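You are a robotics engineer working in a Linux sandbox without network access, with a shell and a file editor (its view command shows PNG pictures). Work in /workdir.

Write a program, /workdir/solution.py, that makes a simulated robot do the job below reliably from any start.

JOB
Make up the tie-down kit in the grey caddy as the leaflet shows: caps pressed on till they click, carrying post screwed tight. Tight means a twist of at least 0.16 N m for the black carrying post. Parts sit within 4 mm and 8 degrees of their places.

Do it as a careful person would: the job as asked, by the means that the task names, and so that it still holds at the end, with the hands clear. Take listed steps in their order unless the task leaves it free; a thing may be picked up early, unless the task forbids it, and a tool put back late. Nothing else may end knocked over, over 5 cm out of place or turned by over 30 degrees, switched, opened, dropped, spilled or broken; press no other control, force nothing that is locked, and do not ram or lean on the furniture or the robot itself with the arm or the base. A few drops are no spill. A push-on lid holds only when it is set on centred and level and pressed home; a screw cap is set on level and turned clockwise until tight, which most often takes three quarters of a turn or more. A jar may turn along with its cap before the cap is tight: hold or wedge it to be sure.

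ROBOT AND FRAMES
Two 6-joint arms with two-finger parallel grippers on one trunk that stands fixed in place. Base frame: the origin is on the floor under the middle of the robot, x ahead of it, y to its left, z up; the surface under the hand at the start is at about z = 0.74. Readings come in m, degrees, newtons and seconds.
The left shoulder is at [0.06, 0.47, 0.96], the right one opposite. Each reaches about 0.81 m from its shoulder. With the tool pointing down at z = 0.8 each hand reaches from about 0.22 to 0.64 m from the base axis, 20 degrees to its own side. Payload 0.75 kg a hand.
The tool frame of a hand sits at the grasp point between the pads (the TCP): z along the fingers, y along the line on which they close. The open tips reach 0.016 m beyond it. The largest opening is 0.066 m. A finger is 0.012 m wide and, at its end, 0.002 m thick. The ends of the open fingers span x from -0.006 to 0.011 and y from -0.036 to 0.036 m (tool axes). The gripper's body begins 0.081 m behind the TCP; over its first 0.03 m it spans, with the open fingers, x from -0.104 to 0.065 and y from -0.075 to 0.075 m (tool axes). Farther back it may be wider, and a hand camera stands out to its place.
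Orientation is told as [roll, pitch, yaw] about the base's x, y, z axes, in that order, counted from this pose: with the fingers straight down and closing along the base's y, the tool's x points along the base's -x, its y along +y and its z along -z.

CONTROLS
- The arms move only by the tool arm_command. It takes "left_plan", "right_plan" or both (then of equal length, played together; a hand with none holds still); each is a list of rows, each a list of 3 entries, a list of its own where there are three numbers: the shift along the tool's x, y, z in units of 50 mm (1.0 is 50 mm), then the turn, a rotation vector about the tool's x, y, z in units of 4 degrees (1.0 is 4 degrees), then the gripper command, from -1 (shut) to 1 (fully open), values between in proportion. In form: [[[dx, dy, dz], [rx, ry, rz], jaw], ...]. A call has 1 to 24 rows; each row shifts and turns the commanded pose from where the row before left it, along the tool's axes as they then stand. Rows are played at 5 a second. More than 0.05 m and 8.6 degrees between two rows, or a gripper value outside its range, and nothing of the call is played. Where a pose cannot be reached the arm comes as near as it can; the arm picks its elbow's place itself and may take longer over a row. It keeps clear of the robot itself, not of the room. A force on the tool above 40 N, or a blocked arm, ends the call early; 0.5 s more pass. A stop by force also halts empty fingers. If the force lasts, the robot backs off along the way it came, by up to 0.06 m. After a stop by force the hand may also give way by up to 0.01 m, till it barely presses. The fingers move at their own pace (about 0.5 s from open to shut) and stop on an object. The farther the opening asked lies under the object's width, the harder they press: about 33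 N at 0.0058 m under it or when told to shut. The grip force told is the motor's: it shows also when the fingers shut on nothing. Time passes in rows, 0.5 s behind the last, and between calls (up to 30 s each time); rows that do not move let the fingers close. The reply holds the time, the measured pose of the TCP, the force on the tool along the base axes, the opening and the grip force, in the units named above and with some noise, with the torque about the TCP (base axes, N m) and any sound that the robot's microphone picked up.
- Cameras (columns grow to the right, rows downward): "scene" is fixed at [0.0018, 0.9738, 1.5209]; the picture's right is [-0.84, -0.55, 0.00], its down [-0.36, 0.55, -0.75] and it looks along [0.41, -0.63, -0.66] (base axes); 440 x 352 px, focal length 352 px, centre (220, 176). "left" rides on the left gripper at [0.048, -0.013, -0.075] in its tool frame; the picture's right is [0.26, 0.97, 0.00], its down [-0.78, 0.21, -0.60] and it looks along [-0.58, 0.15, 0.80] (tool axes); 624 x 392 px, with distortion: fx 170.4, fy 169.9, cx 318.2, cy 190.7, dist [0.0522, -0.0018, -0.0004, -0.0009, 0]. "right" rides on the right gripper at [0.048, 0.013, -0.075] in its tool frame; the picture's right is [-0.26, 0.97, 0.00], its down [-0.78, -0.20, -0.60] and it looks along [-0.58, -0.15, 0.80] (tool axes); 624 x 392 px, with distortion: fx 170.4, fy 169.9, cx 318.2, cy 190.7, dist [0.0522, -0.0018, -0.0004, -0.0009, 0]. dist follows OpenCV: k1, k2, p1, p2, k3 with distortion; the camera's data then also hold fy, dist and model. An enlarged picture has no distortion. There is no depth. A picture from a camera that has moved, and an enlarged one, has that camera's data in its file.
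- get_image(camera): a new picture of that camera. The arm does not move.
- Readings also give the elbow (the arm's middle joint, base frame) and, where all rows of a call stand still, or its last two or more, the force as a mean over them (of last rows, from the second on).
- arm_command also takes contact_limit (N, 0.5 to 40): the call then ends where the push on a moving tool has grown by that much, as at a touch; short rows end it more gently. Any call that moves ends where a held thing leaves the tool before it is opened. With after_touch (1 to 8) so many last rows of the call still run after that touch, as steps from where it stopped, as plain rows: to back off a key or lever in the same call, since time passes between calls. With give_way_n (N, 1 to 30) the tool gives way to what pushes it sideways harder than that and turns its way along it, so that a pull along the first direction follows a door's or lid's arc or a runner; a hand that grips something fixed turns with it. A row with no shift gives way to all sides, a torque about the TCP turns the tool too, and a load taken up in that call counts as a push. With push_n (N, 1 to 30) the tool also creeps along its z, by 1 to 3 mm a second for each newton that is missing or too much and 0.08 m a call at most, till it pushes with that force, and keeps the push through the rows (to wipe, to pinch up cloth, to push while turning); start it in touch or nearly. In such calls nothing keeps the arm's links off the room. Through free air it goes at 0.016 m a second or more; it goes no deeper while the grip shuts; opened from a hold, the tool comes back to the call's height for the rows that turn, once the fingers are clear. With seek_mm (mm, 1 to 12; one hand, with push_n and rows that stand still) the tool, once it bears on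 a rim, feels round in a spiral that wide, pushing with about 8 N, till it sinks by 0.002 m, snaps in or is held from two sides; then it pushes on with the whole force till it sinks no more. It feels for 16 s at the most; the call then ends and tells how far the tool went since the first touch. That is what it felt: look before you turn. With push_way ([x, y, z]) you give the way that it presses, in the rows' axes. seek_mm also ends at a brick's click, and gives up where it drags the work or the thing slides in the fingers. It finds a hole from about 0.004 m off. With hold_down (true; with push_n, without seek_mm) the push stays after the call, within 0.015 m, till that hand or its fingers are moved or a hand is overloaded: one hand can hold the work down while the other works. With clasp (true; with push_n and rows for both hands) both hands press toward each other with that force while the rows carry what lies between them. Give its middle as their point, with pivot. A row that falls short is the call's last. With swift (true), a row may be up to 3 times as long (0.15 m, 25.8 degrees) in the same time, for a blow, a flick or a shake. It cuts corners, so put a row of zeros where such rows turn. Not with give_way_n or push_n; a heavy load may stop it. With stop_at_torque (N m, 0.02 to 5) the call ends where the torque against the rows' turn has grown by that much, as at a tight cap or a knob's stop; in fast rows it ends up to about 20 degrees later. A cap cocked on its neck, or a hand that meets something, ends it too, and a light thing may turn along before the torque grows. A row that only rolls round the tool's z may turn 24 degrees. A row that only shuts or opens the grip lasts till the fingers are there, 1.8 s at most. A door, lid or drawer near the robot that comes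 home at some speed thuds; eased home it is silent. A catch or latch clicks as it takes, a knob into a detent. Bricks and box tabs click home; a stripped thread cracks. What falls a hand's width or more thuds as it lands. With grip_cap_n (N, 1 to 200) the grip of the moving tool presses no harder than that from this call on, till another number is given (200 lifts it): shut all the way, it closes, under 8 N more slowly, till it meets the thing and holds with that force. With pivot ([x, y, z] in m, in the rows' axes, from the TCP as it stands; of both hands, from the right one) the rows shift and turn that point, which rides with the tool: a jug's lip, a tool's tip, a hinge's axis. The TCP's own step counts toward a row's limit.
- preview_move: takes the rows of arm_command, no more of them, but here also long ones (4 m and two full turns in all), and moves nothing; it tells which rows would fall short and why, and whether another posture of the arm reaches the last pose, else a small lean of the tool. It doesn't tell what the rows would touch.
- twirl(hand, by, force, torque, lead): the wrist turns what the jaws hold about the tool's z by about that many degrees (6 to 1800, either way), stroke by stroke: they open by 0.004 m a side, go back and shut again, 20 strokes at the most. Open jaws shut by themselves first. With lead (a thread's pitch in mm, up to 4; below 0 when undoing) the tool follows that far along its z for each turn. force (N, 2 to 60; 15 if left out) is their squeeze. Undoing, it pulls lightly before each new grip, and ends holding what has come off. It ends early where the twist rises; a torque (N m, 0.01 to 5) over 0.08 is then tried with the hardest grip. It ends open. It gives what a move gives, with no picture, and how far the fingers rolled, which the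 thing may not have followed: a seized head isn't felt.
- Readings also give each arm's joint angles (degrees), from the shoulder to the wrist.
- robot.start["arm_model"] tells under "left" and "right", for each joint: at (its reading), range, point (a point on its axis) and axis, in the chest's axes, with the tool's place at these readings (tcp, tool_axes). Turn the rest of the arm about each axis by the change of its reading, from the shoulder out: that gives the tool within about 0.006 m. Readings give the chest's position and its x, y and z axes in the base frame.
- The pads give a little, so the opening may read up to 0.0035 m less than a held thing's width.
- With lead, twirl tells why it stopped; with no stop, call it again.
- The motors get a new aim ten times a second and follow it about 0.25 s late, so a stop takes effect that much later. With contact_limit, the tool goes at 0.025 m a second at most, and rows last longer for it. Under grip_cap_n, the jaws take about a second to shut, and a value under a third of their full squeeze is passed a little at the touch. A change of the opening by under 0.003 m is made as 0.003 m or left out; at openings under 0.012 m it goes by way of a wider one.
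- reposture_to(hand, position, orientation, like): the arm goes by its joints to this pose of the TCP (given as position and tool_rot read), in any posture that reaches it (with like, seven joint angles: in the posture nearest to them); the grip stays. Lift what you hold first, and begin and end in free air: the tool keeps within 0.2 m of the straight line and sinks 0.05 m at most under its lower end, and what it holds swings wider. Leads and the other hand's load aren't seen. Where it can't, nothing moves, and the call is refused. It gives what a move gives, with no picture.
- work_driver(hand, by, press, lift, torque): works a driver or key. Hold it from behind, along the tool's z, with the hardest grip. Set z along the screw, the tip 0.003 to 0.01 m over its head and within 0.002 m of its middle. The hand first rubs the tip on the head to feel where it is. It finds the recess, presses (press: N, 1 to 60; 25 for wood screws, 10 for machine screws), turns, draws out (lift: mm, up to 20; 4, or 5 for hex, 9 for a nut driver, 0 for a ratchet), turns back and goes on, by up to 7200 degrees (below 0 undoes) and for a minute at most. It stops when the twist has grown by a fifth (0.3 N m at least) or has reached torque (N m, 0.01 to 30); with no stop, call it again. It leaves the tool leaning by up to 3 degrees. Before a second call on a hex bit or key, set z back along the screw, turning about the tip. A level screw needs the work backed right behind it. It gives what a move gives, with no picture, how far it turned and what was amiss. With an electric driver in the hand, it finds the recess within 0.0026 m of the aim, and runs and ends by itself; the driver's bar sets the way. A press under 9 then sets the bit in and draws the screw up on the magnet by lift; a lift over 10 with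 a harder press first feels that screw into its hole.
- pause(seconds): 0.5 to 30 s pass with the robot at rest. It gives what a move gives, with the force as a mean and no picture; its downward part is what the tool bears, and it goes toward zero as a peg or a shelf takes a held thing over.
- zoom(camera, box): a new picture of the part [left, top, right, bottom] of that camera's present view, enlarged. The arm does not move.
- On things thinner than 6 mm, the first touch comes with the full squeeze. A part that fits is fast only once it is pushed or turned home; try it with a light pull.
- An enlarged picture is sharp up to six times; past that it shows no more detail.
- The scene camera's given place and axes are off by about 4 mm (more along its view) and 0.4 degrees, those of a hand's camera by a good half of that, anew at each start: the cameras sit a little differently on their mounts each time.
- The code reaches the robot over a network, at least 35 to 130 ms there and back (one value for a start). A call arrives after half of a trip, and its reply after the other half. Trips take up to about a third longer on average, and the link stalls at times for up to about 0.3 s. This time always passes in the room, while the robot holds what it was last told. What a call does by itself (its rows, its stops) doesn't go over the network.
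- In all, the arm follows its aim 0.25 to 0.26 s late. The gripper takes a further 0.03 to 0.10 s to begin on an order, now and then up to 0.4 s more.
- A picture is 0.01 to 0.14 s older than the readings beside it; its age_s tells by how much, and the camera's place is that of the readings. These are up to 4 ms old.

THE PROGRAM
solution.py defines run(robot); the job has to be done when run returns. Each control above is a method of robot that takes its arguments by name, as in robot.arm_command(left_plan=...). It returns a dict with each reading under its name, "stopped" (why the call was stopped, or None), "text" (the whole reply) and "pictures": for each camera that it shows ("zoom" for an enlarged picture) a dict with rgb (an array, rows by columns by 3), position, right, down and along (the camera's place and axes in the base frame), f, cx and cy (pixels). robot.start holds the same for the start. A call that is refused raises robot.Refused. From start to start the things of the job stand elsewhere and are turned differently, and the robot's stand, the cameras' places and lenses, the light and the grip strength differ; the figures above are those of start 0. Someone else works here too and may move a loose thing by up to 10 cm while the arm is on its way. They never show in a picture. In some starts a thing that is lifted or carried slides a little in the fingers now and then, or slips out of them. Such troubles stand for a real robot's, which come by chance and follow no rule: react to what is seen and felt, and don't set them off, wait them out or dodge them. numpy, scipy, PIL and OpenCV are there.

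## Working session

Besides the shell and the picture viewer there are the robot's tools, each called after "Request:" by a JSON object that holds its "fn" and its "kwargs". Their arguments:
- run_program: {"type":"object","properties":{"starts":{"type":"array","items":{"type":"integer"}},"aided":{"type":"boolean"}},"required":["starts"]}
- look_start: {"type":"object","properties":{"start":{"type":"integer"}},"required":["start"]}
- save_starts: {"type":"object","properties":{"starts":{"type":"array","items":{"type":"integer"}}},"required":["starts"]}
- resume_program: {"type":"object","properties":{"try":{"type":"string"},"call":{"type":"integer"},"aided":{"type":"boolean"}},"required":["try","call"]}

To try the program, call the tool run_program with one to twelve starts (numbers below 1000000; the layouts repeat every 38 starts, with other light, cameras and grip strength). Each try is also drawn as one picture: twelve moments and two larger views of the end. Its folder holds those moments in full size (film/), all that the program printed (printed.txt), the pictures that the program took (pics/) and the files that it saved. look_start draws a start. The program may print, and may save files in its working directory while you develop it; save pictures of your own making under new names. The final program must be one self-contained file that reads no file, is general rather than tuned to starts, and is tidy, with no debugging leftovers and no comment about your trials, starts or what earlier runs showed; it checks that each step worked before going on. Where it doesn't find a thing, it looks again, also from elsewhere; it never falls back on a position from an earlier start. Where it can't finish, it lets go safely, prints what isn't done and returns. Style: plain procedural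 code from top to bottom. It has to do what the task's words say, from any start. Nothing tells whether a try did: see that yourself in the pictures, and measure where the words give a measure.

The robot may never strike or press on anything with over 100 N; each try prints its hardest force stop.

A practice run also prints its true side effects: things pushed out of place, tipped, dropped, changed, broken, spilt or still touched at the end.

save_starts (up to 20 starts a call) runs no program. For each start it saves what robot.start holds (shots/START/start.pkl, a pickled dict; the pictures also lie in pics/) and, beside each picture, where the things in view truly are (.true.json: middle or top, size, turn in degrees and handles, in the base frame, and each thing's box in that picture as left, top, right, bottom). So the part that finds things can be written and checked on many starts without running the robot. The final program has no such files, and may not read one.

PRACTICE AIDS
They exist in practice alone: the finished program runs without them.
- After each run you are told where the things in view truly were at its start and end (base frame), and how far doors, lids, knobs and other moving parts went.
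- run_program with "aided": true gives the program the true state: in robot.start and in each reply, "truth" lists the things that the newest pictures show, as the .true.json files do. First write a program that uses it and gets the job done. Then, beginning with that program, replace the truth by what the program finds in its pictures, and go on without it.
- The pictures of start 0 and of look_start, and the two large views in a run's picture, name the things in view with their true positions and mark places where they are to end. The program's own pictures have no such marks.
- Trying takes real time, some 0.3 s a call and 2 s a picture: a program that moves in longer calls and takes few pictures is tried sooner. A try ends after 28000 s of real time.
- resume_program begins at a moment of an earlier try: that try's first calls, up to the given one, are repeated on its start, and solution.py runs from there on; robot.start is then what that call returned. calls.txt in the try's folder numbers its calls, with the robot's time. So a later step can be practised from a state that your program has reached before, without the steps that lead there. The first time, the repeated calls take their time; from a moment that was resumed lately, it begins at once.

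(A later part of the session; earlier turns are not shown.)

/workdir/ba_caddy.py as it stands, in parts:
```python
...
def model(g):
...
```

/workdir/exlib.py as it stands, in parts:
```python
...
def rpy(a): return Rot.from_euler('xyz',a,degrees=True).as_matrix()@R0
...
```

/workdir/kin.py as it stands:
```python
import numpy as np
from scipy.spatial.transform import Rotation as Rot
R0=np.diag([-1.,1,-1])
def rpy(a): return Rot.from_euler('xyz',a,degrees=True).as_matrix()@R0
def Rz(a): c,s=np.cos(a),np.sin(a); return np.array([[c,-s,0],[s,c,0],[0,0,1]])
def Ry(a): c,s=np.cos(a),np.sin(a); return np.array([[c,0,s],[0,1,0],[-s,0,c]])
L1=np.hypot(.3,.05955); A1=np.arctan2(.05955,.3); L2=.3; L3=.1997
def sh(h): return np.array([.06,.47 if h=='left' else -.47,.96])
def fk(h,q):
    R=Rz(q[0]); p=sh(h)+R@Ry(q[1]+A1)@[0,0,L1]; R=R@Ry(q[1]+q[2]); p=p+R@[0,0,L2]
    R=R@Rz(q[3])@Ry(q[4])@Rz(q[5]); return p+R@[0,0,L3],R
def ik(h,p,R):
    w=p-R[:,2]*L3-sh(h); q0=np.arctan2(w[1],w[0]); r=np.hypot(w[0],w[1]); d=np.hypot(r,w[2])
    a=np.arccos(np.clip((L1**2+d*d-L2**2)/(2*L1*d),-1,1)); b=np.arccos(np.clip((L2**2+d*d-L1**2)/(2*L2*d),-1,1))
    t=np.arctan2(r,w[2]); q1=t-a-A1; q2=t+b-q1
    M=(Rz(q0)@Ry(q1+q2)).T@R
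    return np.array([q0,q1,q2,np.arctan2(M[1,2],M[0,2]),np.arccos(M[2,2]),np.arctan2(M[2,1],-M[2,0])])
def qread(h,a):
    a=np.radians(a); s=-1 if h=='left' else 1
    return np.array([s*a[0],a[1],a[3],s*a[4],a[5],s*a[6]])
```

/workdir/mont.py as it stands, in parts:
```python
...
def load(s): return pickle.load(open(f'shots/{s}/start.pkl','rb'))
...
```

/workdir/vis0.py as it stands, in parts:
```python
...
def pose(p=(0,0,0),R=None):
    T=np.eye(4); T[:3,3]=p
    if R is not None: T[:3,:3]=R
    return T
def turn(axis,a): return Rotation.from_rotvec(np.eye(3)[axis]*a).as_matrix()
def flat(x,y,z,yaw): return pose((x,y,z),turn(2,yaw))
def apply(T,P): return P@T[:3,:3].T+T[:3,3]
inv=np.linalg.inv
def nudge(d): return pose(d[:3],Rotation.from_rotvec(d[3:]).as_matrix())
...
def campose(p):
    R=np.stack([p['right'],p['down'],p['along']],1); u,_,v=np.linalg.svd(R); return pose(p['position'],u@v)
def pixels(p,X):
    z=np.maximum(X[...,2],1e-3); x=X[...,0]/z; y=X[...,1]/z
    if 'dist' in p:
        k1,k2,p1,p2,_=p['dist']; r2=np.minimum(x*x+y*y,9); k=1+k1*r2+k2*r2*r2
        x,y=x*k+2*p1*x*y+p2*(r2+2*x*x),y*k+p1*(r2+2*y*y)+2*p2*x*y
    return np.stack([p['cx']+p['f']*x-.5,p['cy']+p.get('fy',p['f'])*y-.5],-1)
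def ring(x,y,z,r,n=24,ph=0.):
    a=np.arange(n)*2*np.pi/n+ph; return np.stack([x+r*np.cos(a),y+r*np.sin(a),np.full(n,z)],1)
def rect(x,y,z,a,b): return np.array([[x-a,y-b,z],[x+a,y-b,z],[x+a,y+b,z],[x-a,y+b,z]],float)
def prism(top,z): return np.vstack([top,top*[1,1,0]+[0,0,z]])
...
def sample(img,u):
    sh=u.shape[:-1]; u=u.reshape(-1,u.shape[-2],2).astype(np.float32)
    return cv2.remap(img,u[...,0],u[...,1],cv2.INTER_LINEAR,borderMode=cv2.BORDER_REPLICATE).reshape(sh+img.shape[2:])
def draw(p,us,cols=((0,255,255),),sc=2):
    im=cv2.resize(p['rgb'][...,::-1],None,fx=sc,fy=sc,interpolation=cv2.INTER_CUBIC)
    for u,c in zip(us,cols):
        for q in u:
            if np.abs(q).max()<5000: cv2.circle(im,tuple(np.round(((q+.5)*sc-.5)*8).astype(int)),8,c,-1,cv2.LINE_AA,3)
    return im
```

View /workdir/v/b.png

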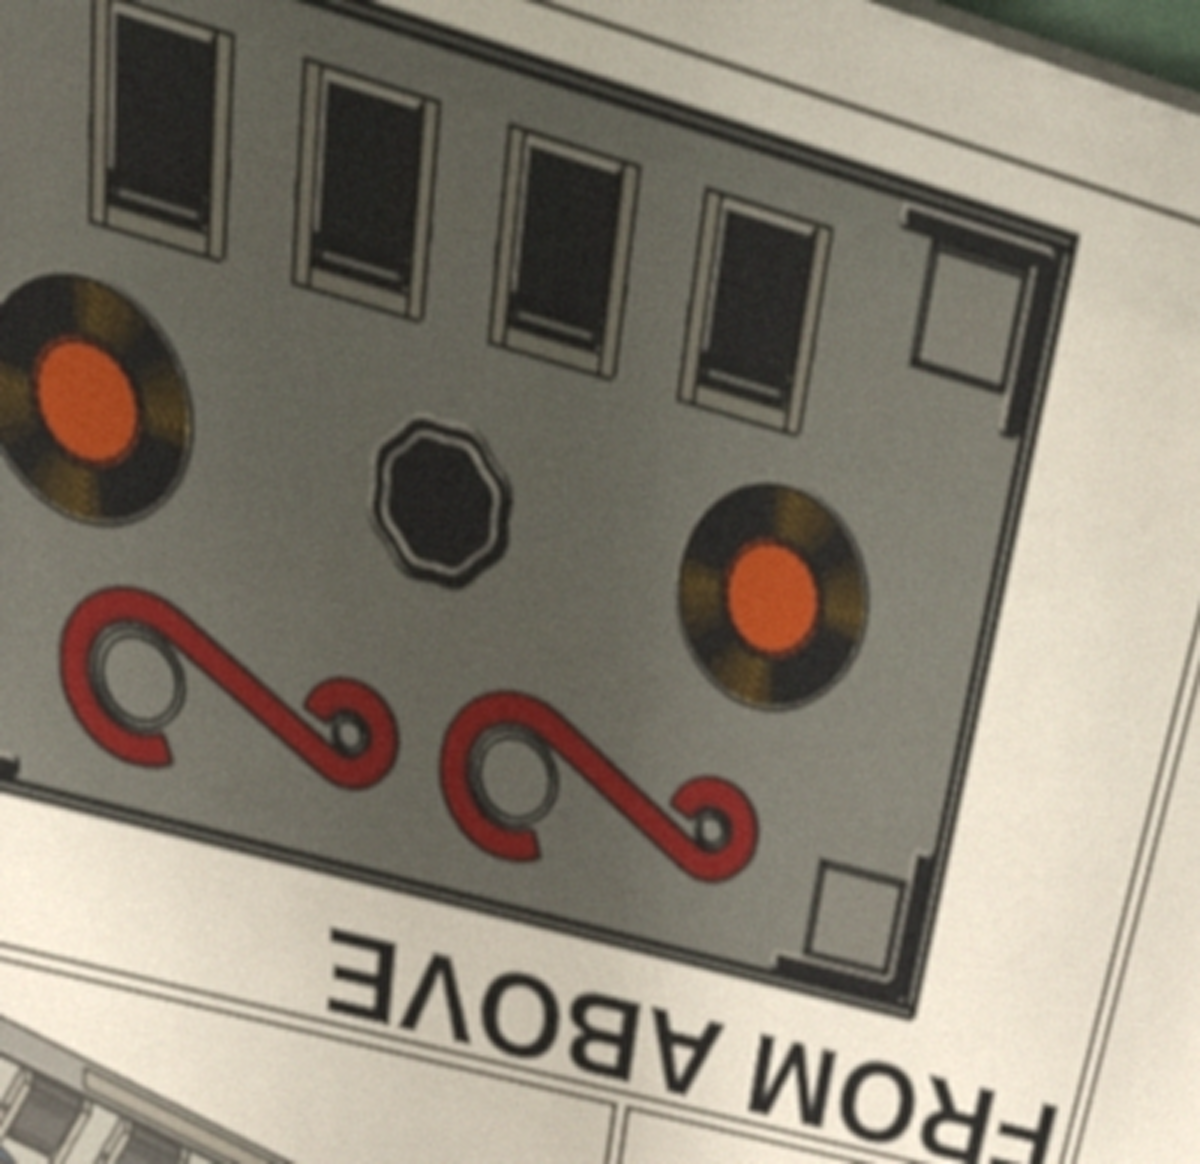

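```bash
cd /workdir; python3 - <<'E'
import pickle
from vis0 import *
np.set_printoptions(precision=1,suppress=True)
src=np.array([[1077,237],[913,1017],[88,402],[773,597],[138,677],[513,777],[348,734],[711,829],[442,503]],float)
dst=np.array([[-160,-100],[-160,100],[95,0],[-95,0],[79.5,62],[-28.5,62],[20.2,62],[-87.8,62],[0,0]],float)
H,_=cv2.findHomography(src,dst); f=lambda a:cv2.perspectiveTransform(np.array(a,float)[None],H)[0]
print(f(src)-dst)
print('buckle',f([[708,188],[832,227],[798,434],[678,400],[511,126],[640,166],[613,379],[490,343],[745,385],[556,328]]))
print('guard',f([[905,207],[1006,435],[778,963],[922,856]]))
im=cv2.imread('v/b.png'); A=np.array([[5,0,825],[0,-5,525],[0,0,1.]])
o=cv2.warpPerspective(im,A@H,(1400,1050))
for x in range(-160,120,10): cv2.line(o,(825+5*x,0),(825+5*x,1050),(255,255,0) if x%50 else (255,0,0),1)
for y in range(-100,110,10): cv2.line(o,(0,525-5*y),(1400,525-5*y),(255,255,0) if y%50 else (255,0,0),1)
cv2.imwrite('v/a.png',o[:,:900])
E
```

```text
[[ 0.1 -0. ]
 [-0.1 -0.3]
 [ 0.  -0. ]
 [-0.  -0.1]
 [-0.  -0.3]
 [ 0.4  0.2]
 [-0.1  0.2]
 [-0.2  0.3]
 [-0.2  0. ]]
buckle [[-60.7 -85.6]
 [-94.5 -85.8]
 [-94.5 -39.3]
 [-60.6 -38.8]
 [ -8.5 -85.3]
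 [-42.4 -85.6]
 [-42.4 -39.1]
 [ -8.8 -38.9]
 [-78.  -46.6]
 [-25.7 -46.5]]
guard [[-112.8  -94.7]
 [-151.8  -53.1]
 [-114.9   94. ]
 [-152.5   54.8]]
```

View /workdir/v/a.png

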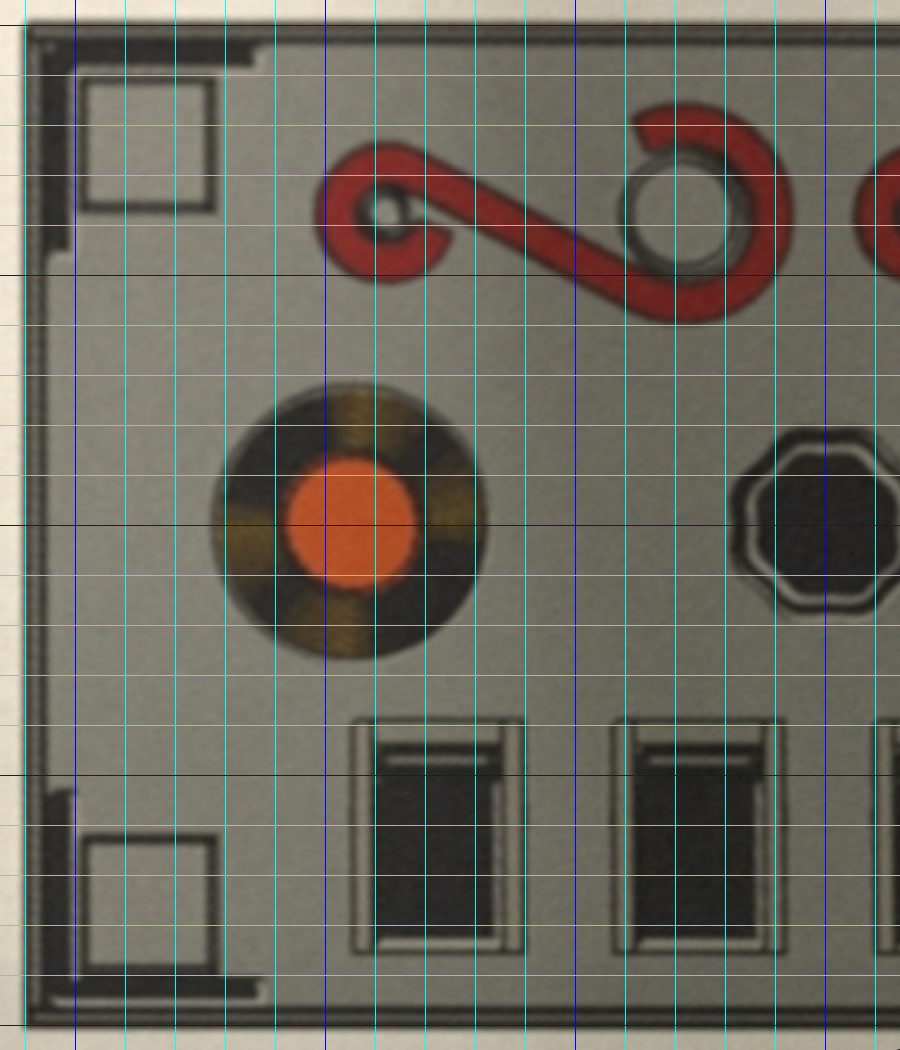

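```bash
cd /workdir; cat > ba_parts.py <<'E'
import pickle,json,sys
from vis0 import *
from scipy.optimize import least_squares
np.set_printoptions(precision=2,suppress=True,linewidth=200)
def outline(p,T,V,step=4):
    off=np.cumsum([0]+[len(v) for v in V]); A=np.vstack(V); X=apply(T,A); U=X[:,:2]/np.maximum(X[:,2:],1e-3)*p['f']
    I=[];J=[];t=[];N=[];own=[];H=[]
    for k in range(len(V)):
        h=cv2.convexHull(U[off[k]:off[k+1]].astype(np.float32),returnPoints=False)[:,0]+off[k]; g=np.roll(h,-1)
        d=U[g]-U[h]; L=np.linalg.norm(d,axis=1)+1e-9; n=np.stack([d[:,1],-d[:,0]],1)/L[:,None]; H.append((n,(n*U[h]).sum(1)))
        c=np.r_[0,np.cumsum(L)]; s=np.arange(step/2,min(c[-1],20000),step); e=np.searchsorted(c,s)-1; f=(s-c[e])/L[e]
        za,zb=X[h[e],2],X[g[e],2]; f=f*za/(f*za+(1-f)*zb)
        I+=list(h[e]);J+=list(g[e]);t+=list(f);N+=list(n[e]);own+=[k]*len(e)
    I,J,t,N,own=map(np.array,(I,J,t,N,own)); x=X[I]+(X[J]-X[I])*t[:,None]; u=x[:,:2]/x[:,2:]*p['f']+N*1.5; ok=np.ones(len(I),bool)
    for k,(n,c) in enumerate(H): ok&=(own==k)|((u@n.T-c).max(1)>0)
    return I[ok],J[ok],t[ok,None],N[ok]
def chan(p,kind):
    r,g,b=[cv2.GaussianBlur(p['rgb'][...,i].astype(np.float32),(0,0),.8) for i in range(3)]
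    if kind=='red': return (r-g)/150
    if kind=='blue': return (b-g)/100
    if kind=='dark': return -(g)/100
def run(pics,Ts,G,model,kind,fixed,ranges,out,shared=None,keep=None,tie=None,prior=.05):
    keys=[k for k in G if k not in fixed]; C=[chan(p,kind) for p in pics]; tie=tie or list(range(len(pics))); nt=max(tie)+1
    Ts=list(Ts); mv=shared or [None]*len(pics); D=np.zeros((nt,6))
    for it,rng in enumerate(ranges):
        M=[]
        for p,T,c,m in zip(pics,Ts,C,mv):
            V=model(G,m); A=np.vstack(V); I,J,t,n=outline(p,T,V); P=A[I]+(A[J]-A[I])*t; u=pixels(p,apply(T,P)); H,W=c.shape
            s=np.arange(-rng,rng+.01,.25); pr=lambda o:sample(c,u[:,None]+n[:,None]*(s+o)[None,:,None]); gr=pr(-.75)-pr(.75)
            w=gr*np.exp(-.5*(s/rng*1.2)**2); k=w.argmax(1); ok=(w.max(1)>.04)&(u[:,0]>3)&(u[:,0]<W-4)&(u[:,1]>3)&(u[:,1]<H-4)
            if keep: ok&=keep(P)
            M.append((I[ok],J[ok],t[ok],n[ok],(u+n*s[k,None])[ok]))
        g0=np.array([G[k] for k in keys],float); nk=len(keys); free=rng<=8
        def f(x):
            g=dict(G); g.update(zip(keys,g0+x[:nk]*free)); r=[x[:nk]*prior,((x[nk:].reshape(-1,6)+D)*(np.r_[.3,.3,.3,.5,.5,.5] if shared else np.r_[.02,.02,.02,.01,.01,.01])).ravel()]
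            for k,(p,T,(I,J,t,n,u),m) in enumerate(zip(pics,Ts,M,mv)):
                A=np.vstack(model(g,m)); r.append(((pixels(p,apply(nudge(x[nk+6*tie[k]:][:6]*1e-3)@T,A[I]+(A[J]-A[I])*t))-u)*n).sum(1))
            return np.concatenate(r)
        s=least_squares(f,np.zeros(nk+6*nt),loss='cauchy',f_scale=rng/4,max_nfev=10)
        G.update(zip(keys,g0+s.x[:nk]*free)); Ts=[nudge(s.x[nk+6*tie[k]:][:6]*1e-3)@T for k,T in enumerate(Ts)]; D+=s.x[nk:].reshape(-1,6)
    print(np.median(abs(s.fun)).round(2),{k:round(float(v),2) for k,v in G.items()}); print(D[:4])
    for p,T,m in list(zip(pics,Ts,mv))[:4]:
        V=model(G,m); A=np.vstack(V); I,J,t,n=outline(p,T,V); out.append(draw(p,[pixels(p,apply(T,A[I]+(A[J]-A[I])*t))],[(0,255,255)],1)[:388])
    return Ts
def lathe(prof,n=48,ph=0): return np.vstack([ring(0,0,z,r,n,ph) for z,r in prof])/1000
def hook(g,m):
    a=np.array([g['xa'],0]);b=np.array([g['xb'],0]); al=np.arcsin((g['ra']+g['rb'])/(b[0]-a[0])); up=np.pi/2-al
    A=np.linspace(np.radians(g['ea']),up,14); B=np.linspace(up-np.pi,np.radians(g['eb']),16)
    c=np.vstack([a+g['ra']*np.stack([np.cos(A),np.sin(A)],1),b+g['rb']*np.stack([np.cos(B),np.sin(B)],1)])
    nr=np.vstack([np.stack([np.cos(A),np.sin(A)],1),-np.stack([np.cos(B),np.sin(B)],1)]); q=np.arange(16)*np.pi/8
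    R=[np.c_[p+g['w']*np.cos(q)[:,None]*n,4+g['w']*np.sin(q)]/1000 for p,n in zip(c,nr)]
    return [np.vstack(x) for x in zip(R,R[1:])]
def guard(g,m):
    t=g['t']/2; L=g['L']/2
    return [prism(rect(0,L-t,g['h'],L,t),0)/1000,prism(rect(L-t,0,g['h'],t,L),0)/1000]
def post(g,m):
    k=1/np.cos(np.pi/8); ph=np.pi/8
    return [lathe([(0,g['rf']),(g['hf'],g['rf'])]),lathe([(g['hf'],g['r1']),(g['h1'],g['rs'])]),lathe([(g['h1'],g['rs']),(g['h2'],g['rs'])]),lathe([(g['h2'],g['rs']),(g['h3'],g['r3'])]),
            lathe([(g['h3'],g['r4']*k),(g['h4'],g['rh']*k),(g['h5'],g['rh']*k),(g['H'],g['r6']*k)],8,ph)]
def finger(g,gp):
    V=[]
    for s in(-1,1):
        sec=[(g['z0'],g['a0'],g['b0'],0,g['t0']),(g['z1'],g['a1'],g['b1'],g['i1'],g['t1'])]
        V.append(np.array([[x,s*(gp*500+y+g['g']),z] for z,a,b,i,t in sec for x in(a,b) for y in(i,t)])/1000)
    return V
if __name__=='__main__':
    L7={e['tag']:e for e in pickle.load(open('runs/007_start0/log.pkl','rb'))}; L9={e['tag']:e for e in pickle.load(open('runs/009_start0/log.pkl','rb'))}
    out=[]
    def centred(p,W,V,c,seed=None):
        T=inv(campose(p))@W; best=(-1e9,)
        im=cv2.GaussianBlur(c,(0,0),3); gx=cv2.Sobel(im,cv2.CV_32F,1,0); gy=cv2.Sobel(im,cv2.CV_32F,0,1); A=np.vstack(V)
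        for yaw in np.radians(np.arange(-12,13,3) if seed is None else seed):
            T=inv(campose(p))@pose(W[:3,3])@flat(0,0,0,yaw)@pose(R=W[:3,:3]); I,J,t,n=outline(p,T,V,8); P=A[I]+(A[J]-A[I])*t
            for dx in np.arange(-.024,.025,.0015):
                for dy in np.arange(-.024,.025,.0015):
                    T2=pose((dx,dy,0))@T; u=pixels(p,apply(T2,P))[None]; sc=-np.clip(sample(gx,u)[0]*n[:,0]+sample(gy,u)[0]*n[:,1],-.3,.3).mean()
                    if sc>best[0]: best=(sc,T2)
        return best[1]
    def go(L,tags,W,G,model,kind,fixed,seed=None):
        P=[L[t]['p'] for t in tags]; return run(P,[centred(p,W,model(G,0),chan(p,kind),seed) for p in P],G,model,kind,fixed,(12,9,8,5,3,2,2),out)
    go(L7,['hook0','hook1','hook2'],flat(.449,-.122,.74,np.radians(124)),dict(xa=-33.5,xb=25,ra=9.5,rb=18,w=4,ea=345,eb=120),hook,'red',['xb','rb'],np.r_[-12:13:3,168:193:3])
    go(L9,['guard0','guard1','guard2','guard3'],flat(.306,.683,.74,np.radians(-162)),dict(t=4,L=42,h=45),guard,'dark',['h'],np.r_[0:360:6])
    go(L9,['post0','post1','post3'],flat(.37,0,.758,np.radians(0))@pose(R=turn(1,np.pi/2))@pose((0,0,-.052)),dict(rf=17,hf=5,r1=11,h1=9,rs=8,h2=78,h3=82,r3=11,r4=15,h4=85,rh=18,h5=100,H=104,r6=15),post,'dark',['rh'],np.r_[-15:16:3])
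    go(L7,['coil0','coil1','coil2'],flat(.509,.486,.74,0),dict(r=27,h=25),lambda g,m:[lathe([(0,g['r']),(g['h'],g['r'])])],'blue',['r'],[0])
    go(L9,['cap0','cap1','cap3'],flat(.393,.476,.74,0),dict(r=15,h=16),lambda g,m:[lathe([(0,g['r']),(g['h'],g['r'])])],'red',['h'],[0])
    cv2.imwrite('v/a.png',cv2.resize(np.vstack([np.hstack(out[i*4:i*4+4]) for i in range(4)]),None,fx=.75,fy=.75,interpolation=cv2.INTER_AREA))
E
time python3 ba_parts.py
```

```text
0.02 {'xa': -34.54, 'xb': 25.0, 'ra': 10.03, 'rb': 18.0, 'w': 3.85, 'ea': 342.81, 'eb': 116.88}
[[ -5.07   1.78  -4.51  -6.19   9.37  31.04]
 [ -5.33   0.86  -6.35  -1.62  18.86  30.27]
 [  4.52  -6.55  -1.41 -41.94 -20.84   6.02]]
0.14 {'t': 3.69, 'L': 39.36, 'h': 45.0}
[[  0.19  11.12  -9.74  13.95  14.   -48.11]
 [ -5.27   0.01 -10.26 -10.18  33.94 -26.58]
 [ -6.86  -3.25  -8.94 -25.54  44.24 -29.74]
 [  2.23   5.97  -7.47  11.76  15.14 -50.69]]
0.37 {'rf': 13.86, 'hf': 10.0, 'r1': 10.19, 'h1': 26.25, 'rs': 7.42, 'h2': 72.72, 'h3': 81.01, 'r3': 11.95, 'r4': 14.49, 'h4': 88.59, 'rh': 18.0, 'h5': 95.54, 'H': 101.98, 'r6': 15.03}
[[  22.29   78.58    4.78  364.06  -86.36   56.59]
 [  35.29  -34.14  -28.98 -227.08 -180.26  -52.08]
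 [ -13.65   56.31   13.03  283.8    34.72  117.92]]
0.02 {'r': 27.0, 'h': 24.35}
[[ -4.08   3.12   0.1   20.66  15.85  19.98]
 [ -1.56  -0.8   -1.29 -10.74  10.26  32.27]
 [ -1.53  -5.09  -1.39 -31.61  12.72 -18.13]]
0.23 {'r': 16.92, 'h': 16.0}
[[  0.19 -13.98  21.79  -1.6   25.29 -18.77]
 [ -7.57  -7.95  25.33 -13.78  44.05 -28.87]
 [  7.12  -9.7   20.47  15.55 -29.42  -3.52]]
real	0m21.060s
user	0m23.374s
sys	0m0.267s
```

View /workdir/v/a.png

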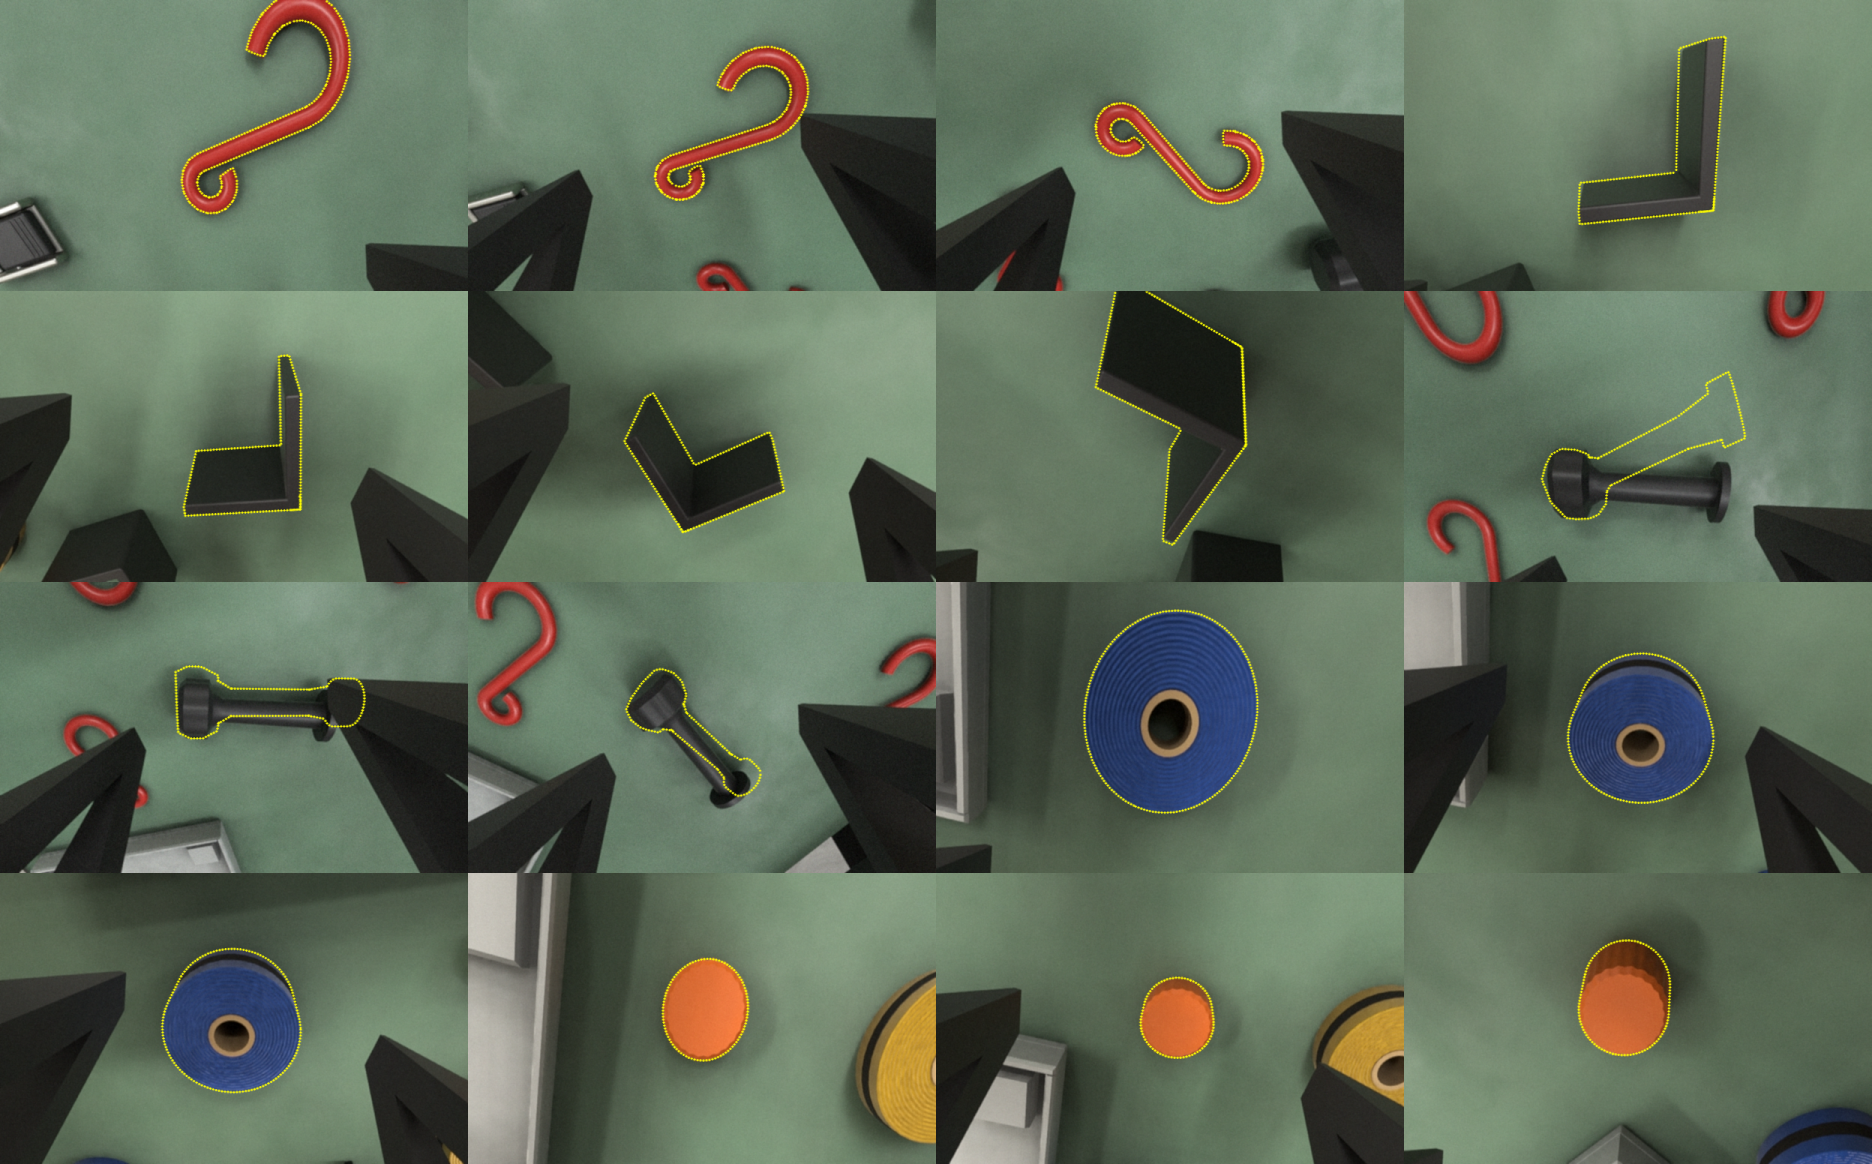

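```bash
cd /workdir; python3 - <<'E'
s=open('ba_parts.py').read()
s=s.replace("w=gr*np.exp(-.5*(s/rng*1.2)**2); k=","w=gr*np.exp(-.5*(s/rng*1.2)**2); w[:,1:-1]*=(gr[:,1:-1]>=gr[:,:-2])&(gr[:,1:-1]>=gr[:,2:]); w[:,[0,-1]]=0; k=")
s=s.replace("(12,9,8,5,3,2,2)","(12,9,8,6,5,4,3,3)")
s=s.replace("    go(L9,['post0'","""    def bp(p,u,z):
        C=campose(p); d=C[:3,:3]@[(u[0]-p['cx'])/p['f'],(u[1]-p['cy'])/p['f'],1]; return C[:3,3]+d*(z-C[2,3])/d[2]
    a=bp(L9['post0']['p'],(432,268),.758); b=bp(L9['post0']['p'],(197,257),.758); print(a,b,np.linalg.norm(a-b)*1000); yw=np.arctan2(*(b-a)[1::-1])
    go(L9,['post0'""").replace("flat(.37,0,.758,np.radians(0))@pose(R=turn(1,np.pi/2))@pose((0,0,-.052))","flat(*a,yw)@pose(R=turn(1,np.pi/2))").replace("h2=78,h3=82,r3=11,r4=15,h4=85,rh=18,h5=100,H=104","h2=74,h3=78,r3=11,r4=15,h4=81,rh=18,h5=96,H=100")
s=s.replace("    cv2.imwrite('v/a.png'","""    CAM={h:pose((.048,s*.013,-.075),np.array([[-s*.26,.97,0],[-.78,-s*.205,-.6],[-.58,-s*.15,.8]]).T) for h,s in(('left',-1),('right',1))}
    import kin
    P=[];Ts=[];mv=[];tie=[]
    for j in (0,2,4,1,3,5):
      for k,h in enumerate(('left','right')):
        e=L9[f'fin{h}{j}']; p=e['p']; K=np.array([[p['f'],0,p['cx']-.5],[0,p['fy'],p['cy']-.5],[0,0,1]]); K2=np.array([[p['f']*2,0,311.5],[0,p['f']*2,193.5],[0,0,1]])
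        q=dict(p,f=p['f']*2,cx=312,cy=194,rgb=cv2.remap(p['rgb'],*cv2.initUndistortRectifyMap(K,p['dist'],None,K2,(624,388),cv2.CV_32FC1),cv2.INTER_CUBIC)); del q['dist'],q['fy']
        P.append(q); Ts.append(inv(campose(p))@pose(e['r'][h+'_position'],kin.rpy(e['r'][h+'_tool_rot']))); mv.append(e['r'][h+'_finger_gap']); tie.append(k)
    print(mv); print(np.round(inv(Ts[0]),4)); print(np.round(inv(Ts[1]),4)); out=out[7:10]+out[-1:]
    run(P,Ts,dict(z0=16,a0=-4,b0=8,t0=2,z1=-30,a1=-18,b1=22,i1=1,t1=14,g=0),finger,'dark',['z1'],(14,12,9,8,6,5,4,3,3),out,mv,lambda P:P[:,2]>-.015,tie)
    cv2.imwrite('v/a.png',np.vstack([np.hstack(out[i*3:i*3+3]) for i in range(2)])); sys.exit()
    cv2.imwrite('v/a.png'""").replace("out=out[7:10]+out[-1:]","out=out[7:10]")
open('ba_parts.py','w').write(s)
E
time python3 ba_parts.py
```

```text
0.23 {'xa': -34.57, 'xb': 25.0, 'ra': 10.03, 'rb': 18.0, 'w': 3.84, 'ea': 342.83, 'eb': 116.88}
[[ -5.71   1.04  -4.8  -10.29  12.24  33.23]
 [ -5.21   0.79  -6.27  -1.76  18.51  30.22]
 [  4.83  -6.16  -1.35 -39.85 -22.33   6.21]]
0.23 {'t': 3.66, 'L': 39.24, 'h': 45.0}
[[ -3.63  11.42  -9.33  16.69  34.98 -35.98]
 [ -5.16  -0.07 -10.7  -11.2   33.15 -26.45]
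 [ -6.8   -3.41  -9.46 -26.89  43.93 -29.4 ]
 [  2.18   6.05  -8.    10.5   14.79 -49.66]]
[0.32 0.06 0.76] [0.44 0.02 0.76] 125.25432686901972
0.33 {'rf': 17.54, 'hf': 4.8, 'r1': 8.5, 'h1': 12.82, 'rs': 7.71, 'h2': 73.98, 'h3': 83.14, 'r3': 13.99, 'r4': 17.95, 'h4': 80.32, 'rh': 18.0, 'h5': 97.46, 'H': 101.46, 'r6': 14.51}
[[  9.18 -25.05  13.69 -87.61 -44.75  -3.01]
 [-61.7    0.66  -5.39 -10.52 341.95 244.53]
 [  1.81  18.92 -17.31  65.8  -14.22  23.62]]
0.2 {'r': 27.0, 'h': 24.07}
[[ -4.37   3.12  -0.19  20.26  12.76  28.53]
 [  2.42  -0.09  -1.68  -6.53 -21.58  77.82]
 [ -0.4   -4.3   -1.57 -28.55   3.14  -2.17]]
0.34 {'r': 16.91, 'h': 16.0}
[[ -0.74 -14.21  21.46  -1.46  15.12   4.62]
 [ -7.09  -9.11  25.21 -20.38  38.5  -25.34]
 [  8.09 -10.2   20.    12.41 -37.28   1.36]]
[0.066, 0.066, 0.033, 0.033, 0.006, 0.006, 0.05, 0.05, 0.017, 0.0159, 0.0, 0.0]
[[ 0.26 -0.78 -0.58  0.05]
 [ 0.97  0.21  0.15 -0.01]
 [-0.   -0.6   0.8  -0.07]
 [ 0.    0.    0.    1.  ]]
[[-0.26 -0.78 -0.58  0.05]
 [ 0.97 -0.2  -0.15  0.01]
 [ 0.   -0.6   0.8  -0.07]
 [ 0.    0.    0.    1.  ]]
0.3 {'z0': 12.57, 'a0': 0.1, 'b0': 9.98, 't0': 1.03, 'z1': -30.0, 'a1': -14.75, 'b1': 18.73, 'i1': 4.08, 't1': 19.28, 'g': 0.14}
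[[ -0.95  -0.02   2.75   0.28  -9.2   -0.62]
 [  2.36  -1.65   0.61  -0.19 -10.29  -0.05]]
real	0m23.196s
user	0m27.170s
sys	0m0.251s
```

View /workdir/v/a.png

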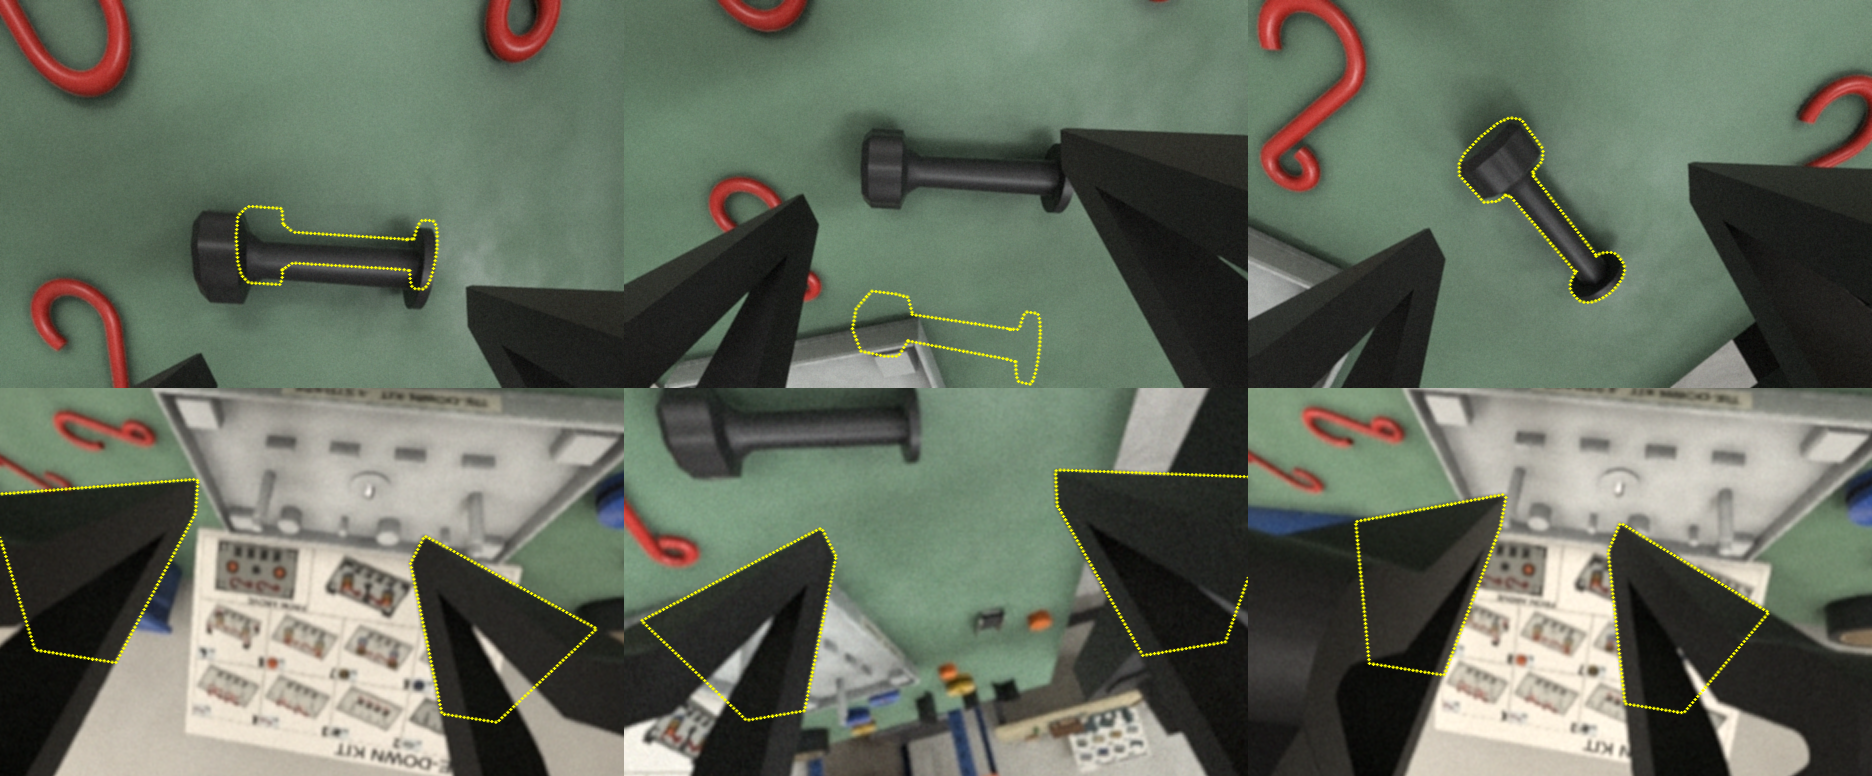

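```bash
cd /workdir; cat > ba2.py <<'E'
from ba_parts import *
import kin
L7={e['tag']:e for e in pickle.load(open('runs/007_start0/log.pkl','rb'))}; L9={e['tag']:e for e in pickle.load(open('runs/009_start0/log.pkl','rb'))}
def bp(p,u,z):
    C=campose(p); d=C[:3,:3]@[(u[0]-p['cx'])/p['f'],(u[1]-p['cy'])/p['f'],1]; return C[:3,3]+d*(z-C[2,3])/d[2]
out=[]; P=[];Ts=[]
for t,u,v in (('post0',(428,268),(197,257)),('post1',(438,178),(242,168)),('post3',(352,282),(236,143))):
    p=L9[t]['p']; a=bp(p,u,.758); b=bp(p,v,.758); print(np.linalg.norm(a-b)); P.append(p)
    Ts.append(inv(campose(p))@flat(*a,np.arctan2(*(b-a)[1::-1]))@pose(R=turn(1,np.pi/2)))
k=1.17
run(P,Ts,{a:b*k for a,b in dict(rf=17.5,hf=5,r1=9,h1=9,rs=7.7,h2=74,h3=80,r3=11,r4=16,h4=82,rh=18,h5=97,H=101.5,r6=14.5).items()},post,'dark',['rh'],(12,9,8,6,5,4,3,3),out)
def guard2(g,m):
    t=g['t']/2; a=g['La']/2;b=g['Lb']/2
    return [prism(rect(21-a,21-t,g['h'],a,t),0)/1000,prism(rect(21-t,21-b,g['h'],t,b),0)/1000]
P=[L9[f'guard{i}']['p'] for i in range(4)]; Ts=[]
for p in P:
    best=(-1e9,); c=chan(p,'dark'); im=cv2.GaussianBlur(c,(0,0),3); gx=cv2.Sobel(im,cv2.CV_32F,1,0); gy=cv2.Sobel(im,cv2.CV_32F,0,1); V=guard(dict(t=4,L=42,h=45),0); A=np.vstack(V)
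    for yaw in np.radians(np.arange(0,360,6)):
        T=inv(campose(p))@flat(.306,.683,.74,yaw); I,J,t,n=outline(p,T,V,8); Q=A[I]+(A[J]-A[I])*t
        for dx in np.arange(-.02,.021,.002):
            for dy in np.arange(-.02,.021,.002):
                T2=pose((dx,dy,0))@T; u=pixels(p,apply(T2,Q))[None]; sc=-np.clip(sample(gx,u)[0]*n[:,0]+sample(gy,u)[0]*n[:,1],-.3,.3).mean()
                if sc>best[0]: best=(sc,T2,yaw)
    Ts.append(best[1])
print(np.degrees(best[2]))
o2=[]
T2=run(P,Ts,dict(t=4,La=42,Lb=42,h=45),guard2,'dark',['La'],(12,9,8,6,5,4,3,3),o2)
for p,T in zip(P,T2): W=campose(p)@T; print(W[:3,3]*1000,np.degrees(W[:2,2]))
run(P,Ts,dict(t=4,La=42,Lb=42,h=45),guard2,'dark',['La','Lb','h'],(12,9,8,6,5,4,3,3),out)
cv2.imwrite('v/a.png',np.vstack([np.hstack(out[:3]),np.hstack(out[4:7])]))
# nominal finger tips over all starts
P=[];Ts=[]
for s in range(0,40):
    d=pickle.load(open(f'shots/{s}/start.pkl','rb'))
    for h in ('left','right'):
        p=d['pictures'][h]; K=np.array([[p['f'],0,p['cx']-.5],[0,p['fy'],p['cy']-.5],[0,0,1]]); K2=np.array([[p['f']*2,0,311.5],[0,p['f']*2,193.5],[0,0,1]])
        q=dict(p,f=p['f']*2,cx=312,cy=194,rgb=cv2.remap(p['rgb'],*cv2.initUndistortRectifyMap(K,p['dist'],None,K2,(624,388),cv2.CV_32FC1),cv2.INTER_CUBIC)); del q['dist'],q['fy']
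        T=inv(campose(p))@pose(d[h+'_position'],kin.rpy(d[h+'_tool_rot']))
        import io,contextlib
        with contextlib.redirect_stdout(io.StringIO()):
            G={'z0': 12.57, 'a0': 0.1, 'b0': 9.98, 't0': 1.03, 'z1': -30.0, 'a1': -14.75, 'b1': 18.73, 'i1': 4.08, 't1': 19.28, 'g': 0.14}
            T2=run([q],[nudge(np.r_[0,0,.002,0,-.0,0])@T],G,finger,'dark',list(G),(20,16,12,9,6,4,3),[],[.066],lambda P:P[:,2]>-.015)[0]
        Ts.append(gap(T,T2)*1000); P.append(inv(T))
Ts=np.array(Ts)
for k in (0,1): print(np.median(Ts[k::2],0),1.48*np.median(abs(Ts[k::2]-np.median(Ts[k::2],0)),0)); print(np.array2string(np.mean(P[k::2],0),precision=4))
E
time python3 ba2.py
```

```text
0.12311401016042793
0.09628982338234207
0.10445547921390026
0.23 {'rf': 20.29, 'hf': 5.97, 'r1': 9.69, 'h1': 15.01, 'rs': 9.26, 'h2': 85.93, 'h3': 93.43, 'r3': 14.16, 'r4': 15.32, 'h4': 95.66, 'rh': 21.06, 'h5': 112.87, 'H': 117.46, 'r6': 16.84}
[[   9.95  -25.26  -10.58 -126.06  -53.21  -11.74]
 [  17.57    5.07   43.3    40.95  -16.4     1.1 ]
 [   3.45    5.69   38.29   32.04  -25.33    8.93]]
24.000000000000004
0.24 {'t': 3.91, 'La': 42.0, 'Lb': 42.15, 'h': 48.15}
[[  1.84   3.67   1.2   14.41  12.06 -50.33]
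 [ -5.08  -2.59   2.25  -9.37  34.26 -26.7 ]
 [ -6.15  -6.5    3.93 -24.77  44.17 -29.96]
 [ 10.47   1.36   3.11  21.34 -77.81  -2.97]]
[303.17 680.39 738.43] [0.53 1.35]
[304.16 684.45 736.43] [-0.22 -0.78]
[303.14 686.47 736.15] [ 0.98 -1.51]
[298.61 678.53 735.42] [2.13 0.88]
0.26 {'t': 4.09, 'La': 42.0, 'Lb': 42.0, 'h': 45.0}
[[  2.84   6.83  -1.27  21.57   6.47 -54.81]
 [ -5.17   4.14   0.3   20.9   34.19 -31.61]
 [ -6.38   0.12   1.86   4.51  45.14 -26.98]
 [ 10.09   7.01   3.83  47.79 -75.62  -3.42]]
[-1.5  -0.03  4.02 -1.04  0.15  2.51] [2.28 1.19 2.28 1.5  0.55 2.48]
[[ 0.2561 -0.7758 -0.5767  0.0477]
 [ 0.9667  0.2057  0.1526 -0.0127]
 [ 0.0003 -0.5966  0.8026 -0.0751]
 [ 0.      0.      0.      1.    ]]
[-1.4   0.21  3.97  0.37  0.14 -1.67] [1.31 1.23 1.91 1.73 0.54 2.35]
[[-0.256  -0.7757 -0.5768  0.0477]
 [ 0.9667 -0.2053 -0.153   0.0127]
 [ 0.0003 -0.5968  0.8024 -0.0746]
 [ 0.      0.      0.      1.    ]]
real	0m13.191s
user	0m15.476s
sys	0m0.299s
```

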